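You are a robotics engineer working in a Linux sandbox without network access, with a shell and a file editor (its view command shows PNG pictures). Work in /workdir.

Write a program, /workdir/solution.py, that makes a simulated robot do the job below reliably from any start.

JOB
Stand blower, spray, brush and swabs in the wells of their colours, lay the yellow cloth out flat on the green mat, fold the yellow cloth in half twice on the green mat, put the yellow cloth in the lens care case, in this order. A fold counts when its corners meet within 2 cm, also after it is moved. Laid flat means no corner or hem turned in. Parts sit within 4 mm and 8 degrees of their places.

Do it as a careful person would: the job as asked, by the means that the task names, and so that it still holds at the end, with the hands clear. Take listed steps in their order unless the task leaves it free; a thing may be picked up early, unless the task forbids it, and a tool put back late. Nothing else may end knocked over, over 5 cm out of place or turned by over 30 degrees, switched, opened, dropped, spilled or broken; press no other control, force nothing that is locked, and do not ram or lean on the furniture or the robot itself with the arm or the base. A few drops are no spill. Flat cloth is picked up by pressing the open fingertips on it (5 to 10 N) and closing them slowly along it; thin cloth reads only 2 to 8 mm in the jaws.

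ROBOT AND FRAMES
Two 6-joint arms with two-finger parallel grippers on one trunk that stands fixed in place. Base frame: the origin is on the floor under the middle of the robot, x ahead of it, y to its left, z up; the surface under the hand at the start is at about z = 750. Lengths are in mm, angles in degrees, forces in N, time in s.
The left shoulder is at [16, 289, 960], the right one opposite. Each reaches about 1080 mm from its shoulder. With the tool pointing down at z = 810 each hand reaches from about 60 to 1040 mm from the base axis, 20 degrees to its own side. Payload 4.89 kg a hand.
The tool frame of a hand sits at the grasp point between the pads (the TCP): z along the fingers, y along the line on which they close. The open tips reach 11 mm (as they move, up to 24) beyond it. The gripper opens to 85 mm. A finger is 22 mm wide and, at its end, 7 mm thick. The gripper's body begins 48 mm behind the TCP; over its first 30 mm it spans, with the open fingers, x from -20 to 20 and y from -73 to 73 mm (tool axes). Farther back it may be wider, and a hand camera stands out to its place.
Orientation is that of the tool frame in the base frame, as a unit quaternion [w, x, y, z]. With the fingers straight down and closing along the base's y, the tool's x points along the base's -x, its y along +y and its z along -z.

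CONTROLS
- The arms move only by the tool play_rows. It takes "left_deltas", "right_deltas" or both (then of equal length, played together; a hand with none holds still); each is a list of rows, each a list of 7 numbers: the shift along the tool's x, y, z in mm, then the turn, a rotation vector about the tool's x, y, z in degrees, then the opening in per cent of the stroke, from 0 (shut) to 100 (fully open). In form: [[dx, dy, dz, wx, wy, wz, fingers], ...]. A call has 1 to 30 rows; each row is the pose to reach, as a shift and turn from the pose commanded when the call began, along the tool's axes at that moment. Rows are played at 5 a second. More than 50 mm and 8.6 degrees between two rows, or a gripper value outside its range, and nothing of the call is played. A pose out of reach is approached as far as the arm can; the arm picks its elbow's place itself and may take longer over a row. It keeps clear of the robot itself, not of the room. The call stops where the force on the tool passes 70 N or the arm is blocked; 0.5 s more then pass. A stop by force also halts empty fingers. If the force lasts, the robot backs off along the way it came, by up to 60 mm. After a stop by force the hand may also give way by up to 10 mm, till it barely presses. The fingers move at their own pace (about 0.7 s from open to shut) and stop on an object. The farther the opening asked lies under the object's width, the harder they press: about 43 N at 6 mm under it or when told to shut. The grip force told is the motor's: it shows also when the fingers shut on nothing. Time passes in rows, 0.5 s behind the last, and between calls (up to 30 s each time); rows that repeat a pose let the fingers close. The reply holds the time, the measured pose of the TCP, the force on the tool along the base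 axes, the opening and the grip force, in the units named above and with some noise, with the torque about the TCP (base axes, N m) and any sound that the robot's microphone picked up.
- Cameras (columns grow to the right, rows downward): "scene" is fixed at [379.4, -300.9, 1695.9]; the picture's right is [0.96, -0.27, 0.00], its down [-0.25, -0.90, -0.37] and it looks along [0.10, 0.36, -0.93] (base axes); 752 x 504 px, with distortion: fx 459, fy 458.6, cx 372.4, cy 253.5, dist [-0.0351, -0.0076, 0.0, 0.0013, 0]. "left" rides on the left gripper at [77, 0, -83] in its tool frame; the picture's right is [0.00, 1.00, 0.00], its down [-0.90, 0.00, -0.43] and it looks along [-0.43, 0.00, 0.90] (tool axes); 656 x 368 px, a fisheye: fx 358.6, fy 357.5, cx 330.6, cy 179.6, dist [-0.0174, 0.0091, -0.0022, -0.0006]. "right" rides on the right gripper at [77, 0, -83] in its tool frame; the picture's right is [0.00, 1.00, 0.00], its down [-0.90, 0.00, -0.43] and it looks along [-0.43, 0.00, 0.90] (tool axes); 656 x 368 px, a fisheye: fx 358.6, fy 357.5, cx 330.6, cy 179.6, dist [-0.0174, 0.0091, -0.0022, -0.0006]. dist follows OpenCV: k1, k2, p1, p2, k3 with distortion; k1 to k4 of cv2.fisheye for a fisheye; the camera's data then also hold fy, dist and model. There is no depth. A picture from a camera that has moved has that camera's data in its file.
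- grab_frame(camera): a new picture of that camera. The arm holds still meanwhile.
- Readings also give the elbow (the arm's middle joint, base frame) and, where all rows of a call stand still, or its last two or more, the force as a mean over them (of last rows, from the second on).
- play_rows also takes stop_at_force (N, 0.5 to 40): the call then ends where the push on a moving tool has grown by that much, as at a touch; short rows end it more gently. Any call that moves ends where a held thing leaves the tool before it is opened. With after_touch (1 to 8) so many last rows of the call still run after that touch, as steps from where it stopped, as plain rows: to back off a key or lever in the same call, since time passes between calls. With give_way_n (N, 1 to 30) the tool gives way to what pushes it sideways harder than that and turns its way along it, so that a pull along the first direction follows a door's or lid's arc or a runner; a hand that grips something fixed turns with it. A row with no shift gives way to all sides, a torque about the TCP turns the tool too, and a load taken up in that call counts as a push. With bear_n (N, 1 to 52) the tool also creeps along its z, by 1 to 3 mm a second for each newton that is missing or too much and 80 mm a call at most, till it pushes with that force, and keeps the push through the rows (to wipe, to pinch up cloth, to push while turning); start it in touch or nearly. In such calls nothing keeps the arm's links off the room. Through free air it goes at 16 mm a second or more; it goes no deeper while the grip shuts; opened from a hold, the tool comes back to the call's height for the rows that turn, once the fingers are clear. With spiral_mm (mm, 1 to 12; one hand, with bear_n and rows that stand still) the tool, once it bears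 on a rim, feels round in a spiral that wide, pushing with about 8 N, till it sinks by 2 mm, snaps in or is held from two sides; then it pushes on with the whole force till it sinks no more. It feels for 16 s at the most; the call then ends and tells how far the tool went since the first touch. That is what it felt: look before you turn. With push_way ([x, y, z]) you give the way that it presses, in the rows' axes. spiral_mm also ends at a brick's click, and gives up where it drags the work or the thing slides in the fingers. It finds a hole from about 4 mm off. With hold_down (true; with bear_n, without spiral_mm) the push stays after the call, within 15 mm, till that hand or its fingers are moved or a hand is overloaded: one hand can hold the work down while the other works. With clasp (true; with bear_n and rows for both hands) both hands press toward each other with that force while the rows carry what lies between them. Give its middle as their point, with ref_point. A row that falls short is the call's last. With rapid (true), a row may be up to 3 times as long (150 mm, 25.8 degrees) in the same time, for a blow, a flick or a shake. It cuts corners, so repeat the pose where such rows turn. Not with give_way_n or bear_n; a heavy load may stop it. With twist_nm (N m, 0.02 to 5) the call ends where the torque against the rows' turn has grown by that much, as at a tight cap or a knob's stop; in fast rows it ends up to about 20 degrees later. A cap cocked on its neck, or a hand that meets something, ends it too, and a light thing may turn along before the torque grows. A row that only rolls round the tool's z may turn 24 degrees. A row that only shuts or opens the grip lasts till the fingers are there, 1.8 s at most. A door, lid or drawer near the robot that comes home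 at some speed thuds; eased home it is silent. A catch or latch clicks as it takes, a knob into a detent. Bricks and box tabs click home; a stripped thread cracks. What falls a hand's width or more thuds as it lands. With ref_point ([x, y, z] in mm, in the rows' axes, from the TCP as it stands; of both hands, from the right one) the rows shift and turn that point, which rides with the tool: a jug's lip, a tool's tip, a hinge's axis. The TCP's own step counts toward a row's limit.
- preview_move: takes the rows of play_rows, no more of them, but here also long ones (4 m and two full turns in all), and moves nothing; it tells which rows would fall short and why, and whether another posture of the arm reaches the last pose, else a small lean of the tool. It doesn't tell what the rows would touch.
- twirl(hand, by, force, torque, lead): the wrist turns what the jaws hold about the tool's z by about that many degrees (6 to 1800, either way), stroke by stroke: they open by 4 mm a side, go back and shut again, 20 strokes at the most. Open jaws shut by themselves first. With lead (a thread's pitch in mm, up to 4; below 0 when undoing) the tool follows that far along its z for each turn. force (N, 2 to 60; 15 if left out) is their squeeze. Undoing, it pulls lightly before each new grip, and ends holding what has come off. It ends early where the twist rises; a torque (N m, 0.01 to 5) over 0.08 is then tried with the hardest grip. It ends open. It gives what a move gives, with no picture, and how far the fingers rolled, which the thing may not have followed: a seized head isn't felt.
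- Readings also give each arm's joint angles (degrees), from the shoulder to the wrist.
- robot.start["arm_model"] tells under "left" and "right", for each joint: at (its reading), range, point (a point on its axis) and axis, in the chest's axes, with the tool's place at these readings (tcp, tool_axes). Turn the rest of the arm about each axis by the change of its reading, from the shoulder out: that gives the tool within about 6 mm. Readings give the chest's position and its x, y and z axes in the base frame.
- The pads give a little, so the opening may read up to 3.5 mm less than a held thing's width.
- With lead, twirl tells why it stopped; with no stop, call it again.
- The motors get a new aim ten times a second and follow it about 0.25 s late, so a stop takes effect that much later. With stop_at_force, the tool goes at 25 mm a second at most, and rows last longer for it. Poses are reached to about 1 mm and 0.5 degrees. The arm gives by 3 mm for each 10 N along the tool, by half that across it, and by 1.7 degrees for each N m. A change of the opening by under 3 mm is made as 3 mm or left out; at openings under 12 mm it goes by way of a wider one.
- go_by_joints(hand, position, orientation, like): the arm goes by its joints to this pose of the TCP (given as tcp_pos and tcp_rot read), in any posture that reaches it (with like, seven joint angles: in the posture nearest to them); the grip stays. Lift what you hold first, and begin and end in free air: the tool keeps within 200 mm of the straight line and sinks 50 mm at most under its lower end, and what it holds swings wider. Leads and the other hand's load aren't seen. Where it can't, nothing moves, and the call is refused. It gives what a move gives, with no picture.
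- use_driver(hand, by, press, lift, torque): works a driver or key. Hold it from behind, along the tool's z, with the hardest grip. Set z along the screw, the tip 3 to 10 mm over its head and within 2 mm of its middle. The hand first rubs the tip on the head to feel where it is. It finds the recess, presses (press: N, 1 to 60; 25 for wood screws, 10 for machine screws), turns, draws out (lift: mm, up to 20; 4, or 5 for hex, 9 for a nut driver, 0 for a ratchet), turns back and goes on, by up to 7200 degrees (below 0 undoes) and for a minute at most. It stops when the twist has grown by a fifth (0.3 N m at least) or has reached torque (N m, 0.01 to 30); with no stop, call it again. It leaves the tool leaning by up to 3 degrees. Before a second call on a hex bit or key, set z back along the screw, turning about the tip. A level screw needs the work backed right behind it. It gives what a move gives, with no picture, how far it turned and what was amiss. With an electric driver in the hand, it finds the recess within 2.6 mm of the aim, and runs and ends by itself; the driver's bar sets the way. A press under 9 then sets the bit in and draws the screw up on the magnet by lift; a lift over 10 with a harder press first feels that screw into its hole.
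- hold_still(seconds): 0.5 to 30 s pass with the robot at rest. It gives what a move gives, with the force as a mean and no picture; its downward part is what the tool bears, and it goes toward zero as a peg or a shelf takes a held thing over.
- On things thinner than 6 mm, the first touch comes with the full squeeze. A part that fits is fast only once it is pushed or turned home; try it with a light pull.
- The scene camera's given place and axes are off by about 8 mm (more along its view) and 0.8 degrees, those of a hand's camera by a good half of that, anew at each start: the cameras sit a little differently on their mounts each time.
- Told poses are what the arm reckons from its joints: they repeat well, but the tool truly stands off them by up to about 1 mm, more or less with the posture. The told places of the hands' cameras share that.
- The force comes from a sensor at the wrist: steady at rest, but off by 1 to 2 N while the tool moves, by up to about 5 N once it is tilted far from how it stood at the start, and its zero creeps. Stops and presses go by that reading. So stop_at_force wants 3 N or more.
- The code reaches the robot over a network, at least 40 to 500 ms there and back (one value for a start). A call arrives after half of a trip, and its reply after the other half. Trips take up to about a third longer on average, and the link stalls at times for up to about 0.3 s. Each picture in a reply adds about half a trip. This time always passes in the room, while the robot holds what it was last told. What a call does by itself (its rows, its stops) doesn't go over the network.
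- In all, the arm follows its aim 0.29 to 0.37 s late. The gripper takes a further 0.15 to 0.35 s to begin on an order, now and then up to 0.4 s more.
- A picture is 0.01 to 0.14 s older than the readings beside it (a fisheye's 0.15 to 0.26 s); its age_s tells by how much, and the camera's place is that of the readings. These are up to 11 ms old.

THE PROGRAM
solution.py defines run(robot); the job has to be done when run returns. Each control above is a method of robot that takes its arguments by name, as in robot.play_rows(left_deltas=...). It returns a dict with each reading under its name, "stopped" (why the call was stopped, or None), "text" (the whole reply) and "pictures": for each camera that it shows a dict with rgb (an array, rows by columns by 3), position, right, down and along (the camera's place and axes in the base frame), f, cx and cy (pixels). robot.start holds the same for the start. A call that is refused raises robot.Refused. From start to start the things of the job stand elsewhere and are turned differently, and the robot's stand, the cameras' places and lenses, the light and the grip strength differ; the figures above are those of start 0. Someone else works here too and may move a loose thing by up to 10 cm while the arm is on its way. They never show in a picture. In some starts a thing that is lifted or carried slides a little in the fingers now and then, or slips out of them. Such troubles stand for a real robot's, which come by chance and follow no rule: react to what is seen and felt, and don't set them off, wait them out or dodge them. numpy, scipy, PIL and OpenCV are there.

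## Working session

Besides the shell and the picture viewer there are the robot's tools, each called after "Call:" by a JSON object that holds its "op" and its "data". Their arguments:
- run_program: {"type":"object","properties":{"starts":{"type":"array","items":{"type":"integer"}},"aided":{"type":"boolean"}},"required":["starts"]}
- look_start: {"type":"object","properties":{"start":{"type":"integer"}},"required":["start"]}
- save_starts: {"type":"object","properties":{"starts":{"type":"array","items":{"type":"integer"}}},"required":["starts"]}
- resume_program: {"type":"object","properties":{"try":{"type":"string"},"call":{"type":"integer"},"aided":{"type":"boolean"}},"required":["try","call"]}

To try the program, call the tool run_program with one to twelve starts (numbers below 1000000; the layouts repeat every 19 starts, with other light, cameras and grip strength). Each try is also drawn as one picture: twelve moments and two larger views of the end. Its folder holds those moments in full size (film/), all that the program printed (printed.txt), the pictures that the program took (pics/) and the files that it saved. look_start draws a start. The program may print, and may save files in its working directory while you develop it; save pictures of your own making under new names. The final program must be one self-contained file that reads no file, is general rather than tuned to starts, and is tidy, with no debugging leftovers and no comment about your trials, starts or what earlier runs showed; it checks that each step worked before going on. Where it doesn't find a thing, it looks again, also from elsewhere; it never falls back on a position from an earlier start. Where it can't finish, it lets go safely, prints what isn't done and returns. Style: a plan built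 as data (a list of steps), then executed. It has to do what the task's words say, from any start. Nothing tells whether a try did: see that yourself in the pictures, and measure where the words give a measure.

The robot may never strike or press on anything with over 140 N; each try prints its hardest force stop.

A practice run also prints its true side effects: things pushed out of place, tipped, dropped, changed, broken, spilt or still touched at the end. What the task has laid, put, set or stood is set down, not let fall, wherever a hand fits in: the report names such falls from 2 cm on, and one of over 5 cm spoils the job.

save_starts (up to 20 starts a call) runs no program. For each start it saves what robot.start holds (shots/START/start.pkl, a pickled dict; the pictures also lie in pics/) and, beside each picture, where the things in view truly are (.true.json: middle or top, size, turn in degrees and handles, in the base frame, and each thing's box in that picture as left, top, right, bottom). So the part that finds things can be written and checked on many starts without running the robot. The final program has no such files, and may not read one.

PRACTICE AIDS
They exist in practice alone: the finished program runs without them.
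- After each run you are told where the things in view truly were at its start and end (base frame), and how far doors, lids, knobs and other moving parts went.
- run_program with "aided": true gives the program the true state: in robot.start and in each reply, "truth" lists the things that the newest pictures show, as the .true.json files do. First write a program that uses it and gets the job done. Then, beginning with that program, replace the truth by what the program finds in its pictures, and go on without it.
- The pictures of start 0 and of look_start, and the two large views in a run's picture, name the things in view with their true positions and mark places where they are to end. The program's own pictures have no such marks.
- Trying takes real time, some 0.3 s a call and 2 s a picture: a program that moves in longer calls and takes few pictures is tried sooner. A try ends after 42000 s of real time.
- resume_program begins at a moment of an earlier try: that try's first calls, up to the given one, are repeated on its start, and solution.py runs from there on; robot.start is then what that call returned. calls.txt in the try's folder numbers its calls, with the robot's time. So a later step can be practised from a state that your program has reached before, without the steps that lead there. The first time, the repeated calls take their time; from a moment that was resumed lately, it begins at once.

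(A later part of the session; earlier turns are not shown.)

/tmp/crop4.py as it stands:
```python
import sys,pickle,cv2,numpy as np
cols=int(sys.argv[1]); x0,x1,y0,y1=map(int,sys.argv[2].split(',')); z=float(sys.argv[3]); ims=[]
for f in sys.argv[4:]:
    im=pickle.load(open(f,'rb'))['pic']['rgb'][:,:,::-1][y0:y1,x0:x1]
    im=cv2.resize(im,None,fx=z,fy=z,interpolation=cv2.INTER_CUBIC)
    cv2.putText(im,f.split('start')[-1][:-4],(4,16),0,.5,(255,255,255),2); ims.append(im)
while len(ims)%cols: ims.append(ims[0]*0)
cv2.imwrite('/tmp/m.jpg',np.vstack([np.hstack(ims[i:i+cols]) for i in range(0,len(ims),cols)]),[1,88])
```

View /tmp/m.jpg

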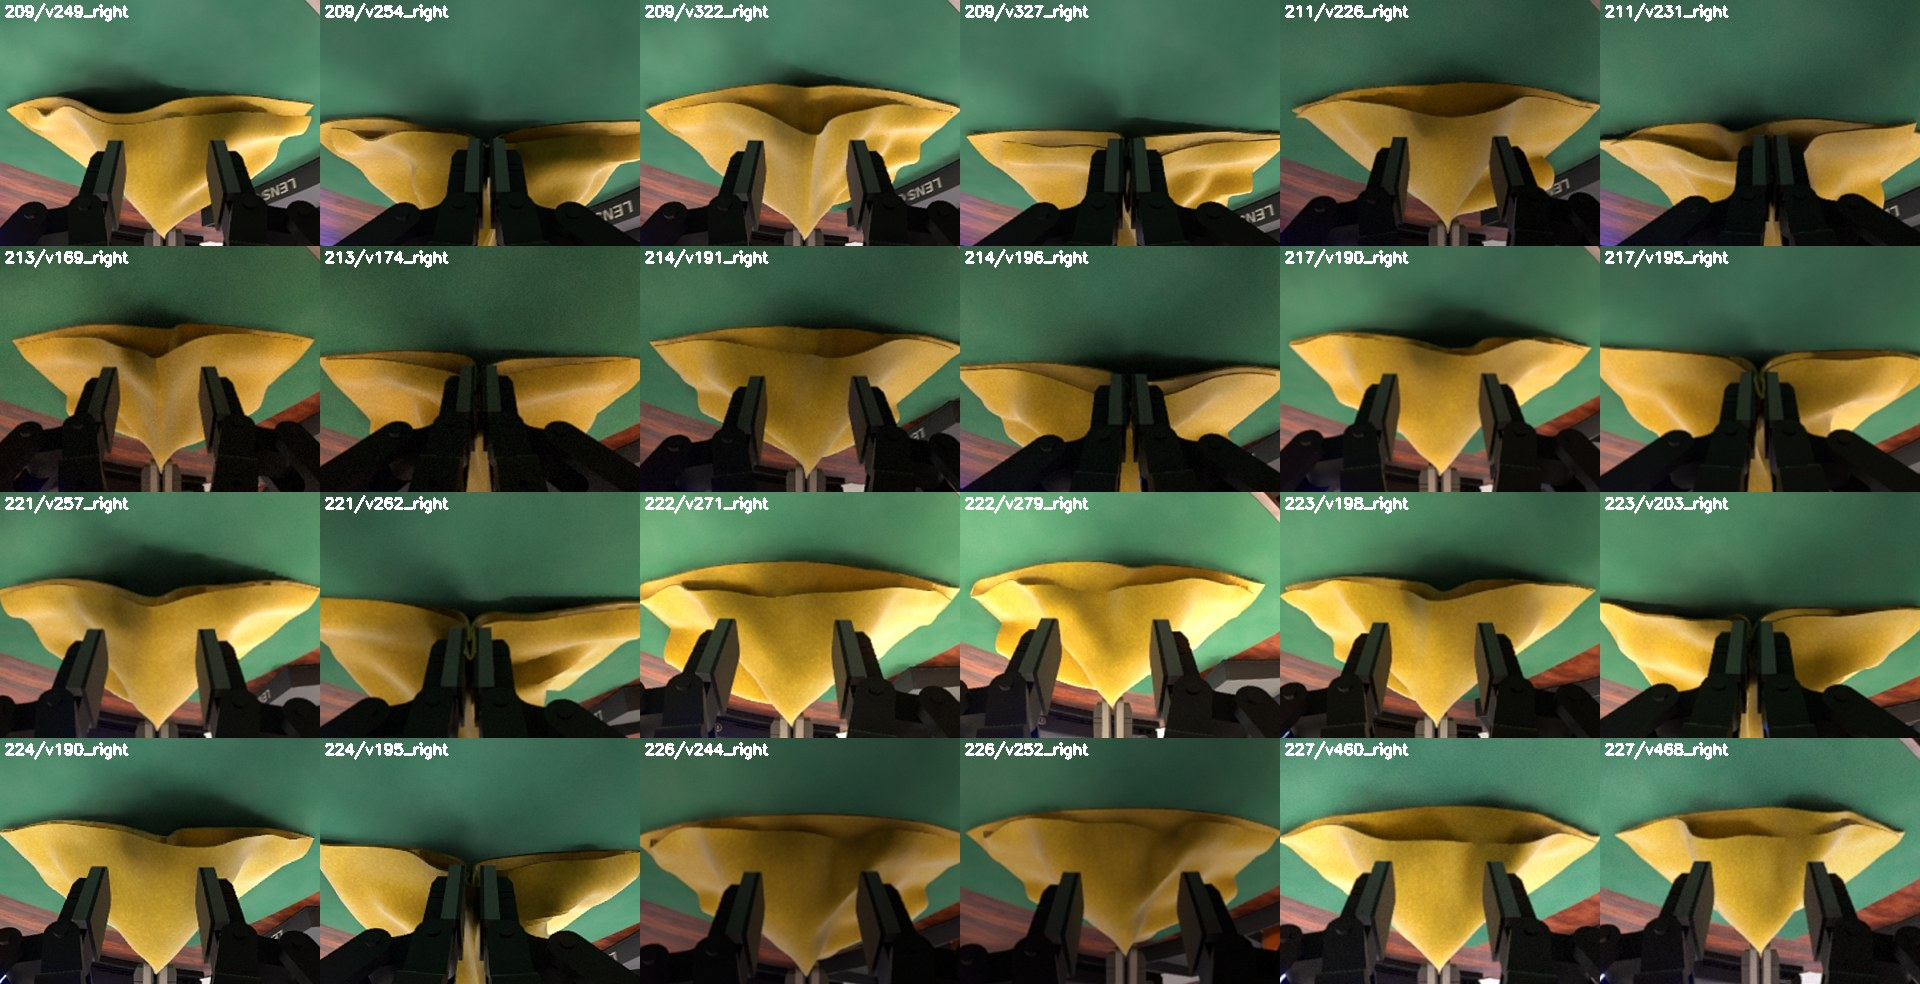

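```bash
cd /workdir/runs; f=""; for s in 213 214 217 223; do v=$(awk '/SCOOP/{p=1} p&&/view left/{gsub(/\[/,"",$1); printf "%03d ",$1} /TRUE regripped/{exit}' 042_start$s/log.txt); echo $s $v; for c in $(echo $v | tr ' ' '\n' | tail -4); do f="$f 042_start$s/v${c}_left.pkl"; done; done; python3 /tmp/crop4.py 4 150,510,40,368 1.1 $f;  awk '/SCOOP/{p=1} p{print} /TRUE regripped/{exit}' 042_start213/log.txt | cut -c1-170
```

```text
213 201 203 206 209
214 223 225 228 231
217 222 224 227 230
223 230 232 235 242 246 254 256 259 262
[200 461.3|3921] SCOOP 2.1 [505.38  98.8  755.57]
[201 461.3|3925] view left
[201 461.3|3925] TRUE scooped [[402, 36, 756], [419, 35, 754], [430, 37, 753], [409, 41, 753]] open 0.25 top 778.0 sides [17.0, 11.0, 21.0, 9.0]
[202 463.1|3948] move None {} ('left', array([496.7,  98.3, 798.3]), array([ 0.7, -0.2,  0.6]), 2.1)
[203 463.1|3952] view left
[204 464.7|3967] move None {} ('left', array([502.9,  98.8, 798.5]), array([-0.3, -0.7,  0.7]), 26.0)
[205 466.3|3983] move None {} ('left', array([503.5,  98.4, 779.5]), array([ 1. , -0.6,  3.3]), 26.0)
[206 466.3|3985] view left
[207 468.3|4011] move None {'bear_n': 4} ('left', array([491.8,  98.9, 780. ]), array([ 4.6, -0.8,  5.9]), 7.1)
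[208 470.4|4048] move None {} ('left', array([489.8,  98.4, 789.4]), array([ 0.5, -0.6,  0.3]), 2.1)
[208 470.4|4048] REGRIP 2.1
[209 470.4|4051] view left
[209 470.4|4051] TRUE regripped [[401, 35, 753], [409, 37, 755], [429, 37, 753], [408, 40, 753]] open 0.22 top 783.0 sides [8.0, 20.0, 21.0, 9.0]
```

View /tmp/m.jpg

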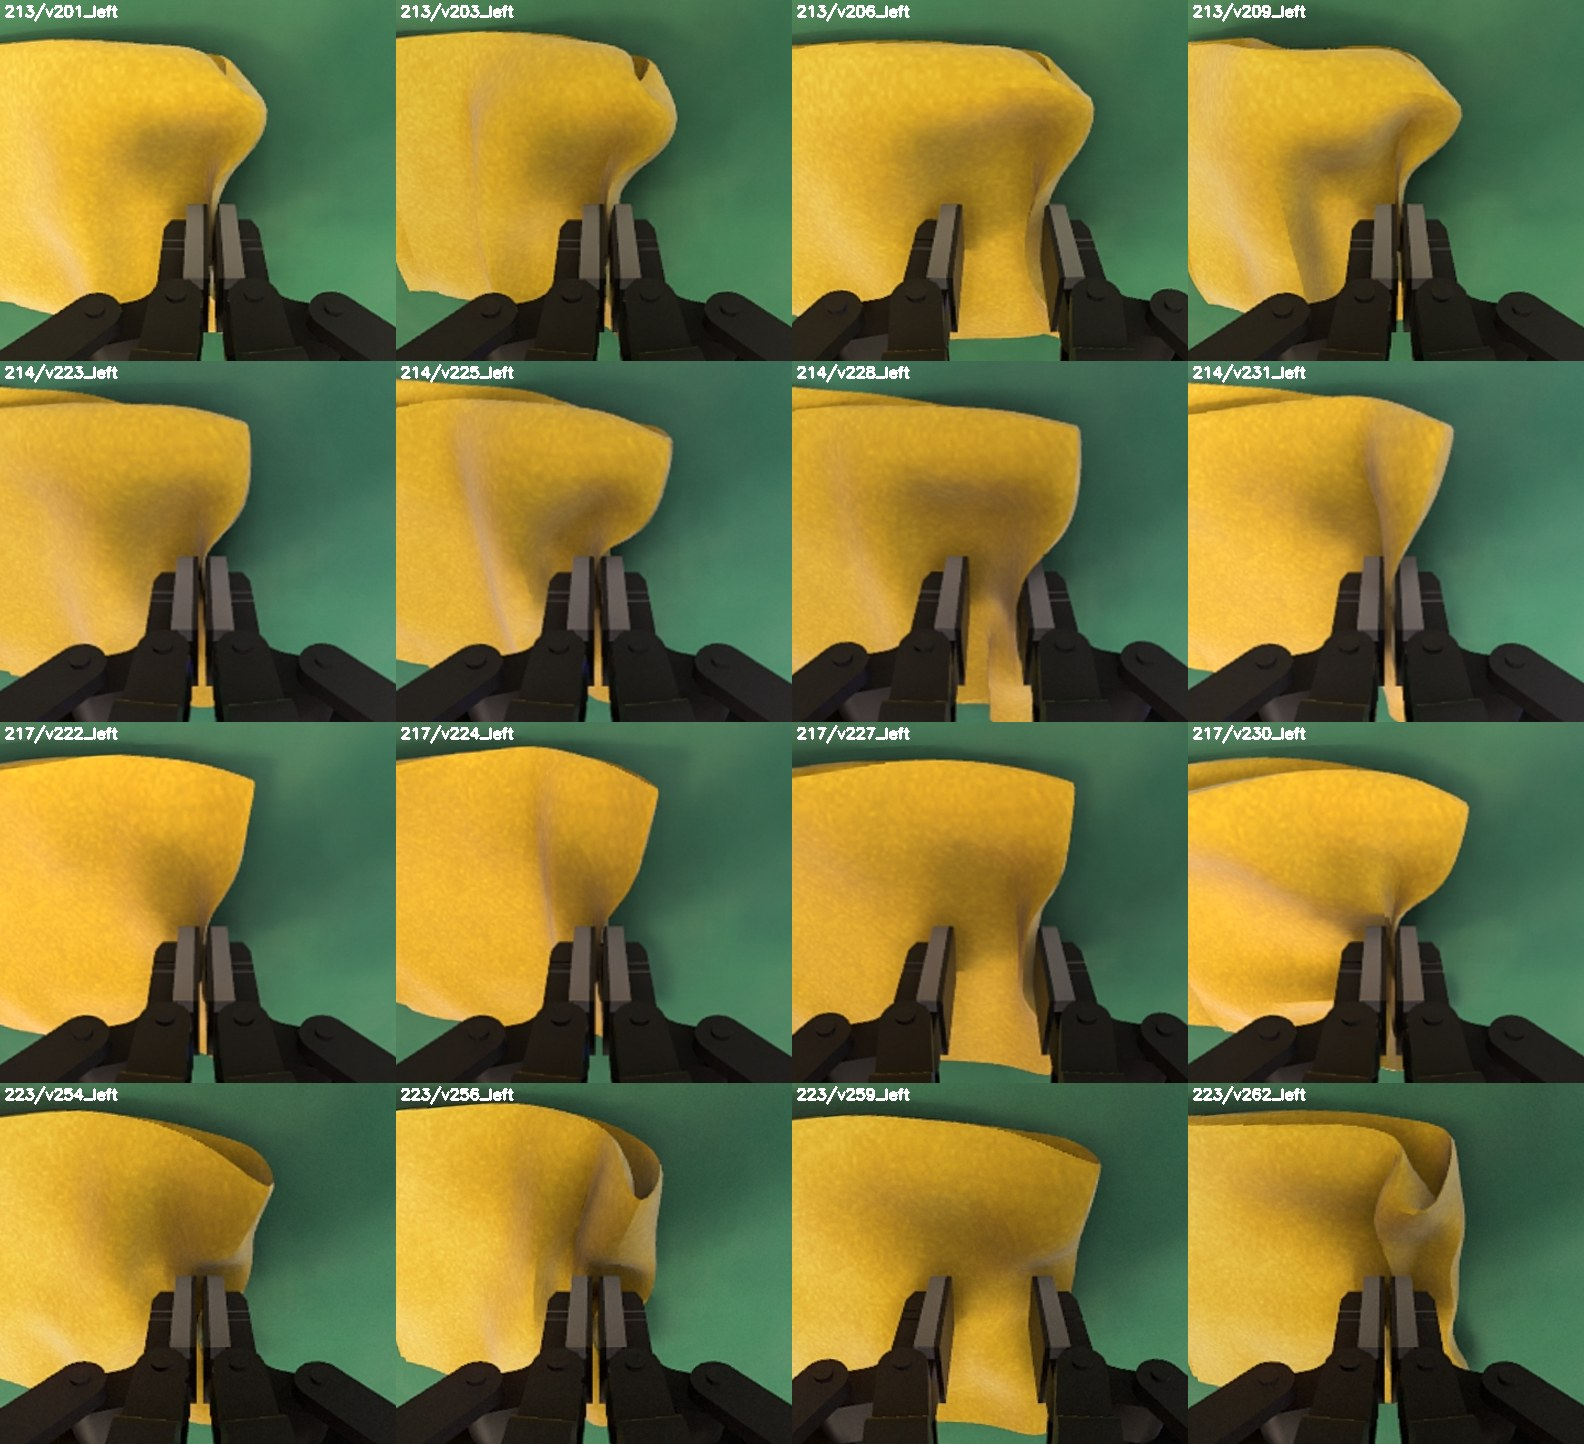

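```bash
cd /workdir; ls; ls dev dev/src; wc -l dev/src/*
```

```text
dev
pics
plotl.py
runs
shots
solution.py
start0
summ.py
summ.txt
truth.py
dev:
a1.py
a2.py
a3.py
a4.py
a5.py
a6.py
a7.py
base0.py
cl0.py
cm.py
counter
crop.py
cz.py
devhooks.py
ds.py
e1.py
e10.py
e11.py
e12.py
e13.py
e14.py
e15.py
e16.py
e17.py
e18.py
e19.py
e2.py
e20.py
e21.py
e22.py
e23.py
e24.py
e25.py
e26.py
e27.py
e28.py
e29.py
e3.py
e4.py
e5.py
e6.py
e7.py
e8.py
e9.py
it.py
lg.sh
lib.py
lib0.py
mk.sh
mock.py
mont.py
mounts5.pkl
old_50_cloth_017.py
pv.py
sh.sh
src
src_022
src_023
src_024
src_025
src_036
src_038
src_041
vis0.py
x0.py
x1.py
z.py

dev/src:
10_camera.py
20_vision.py
30_motion.py
40_items.py
50_cloth.py
90_main.py
   219 dev/src/10_camera.py
   541 dev/src/20_vision.py
   183 dev/src/30_motion.py
   614 dev/src/40_items.py
   692 dev/src/50_cloth.py
    56 dev/src/90_main.py
  2305 total
```

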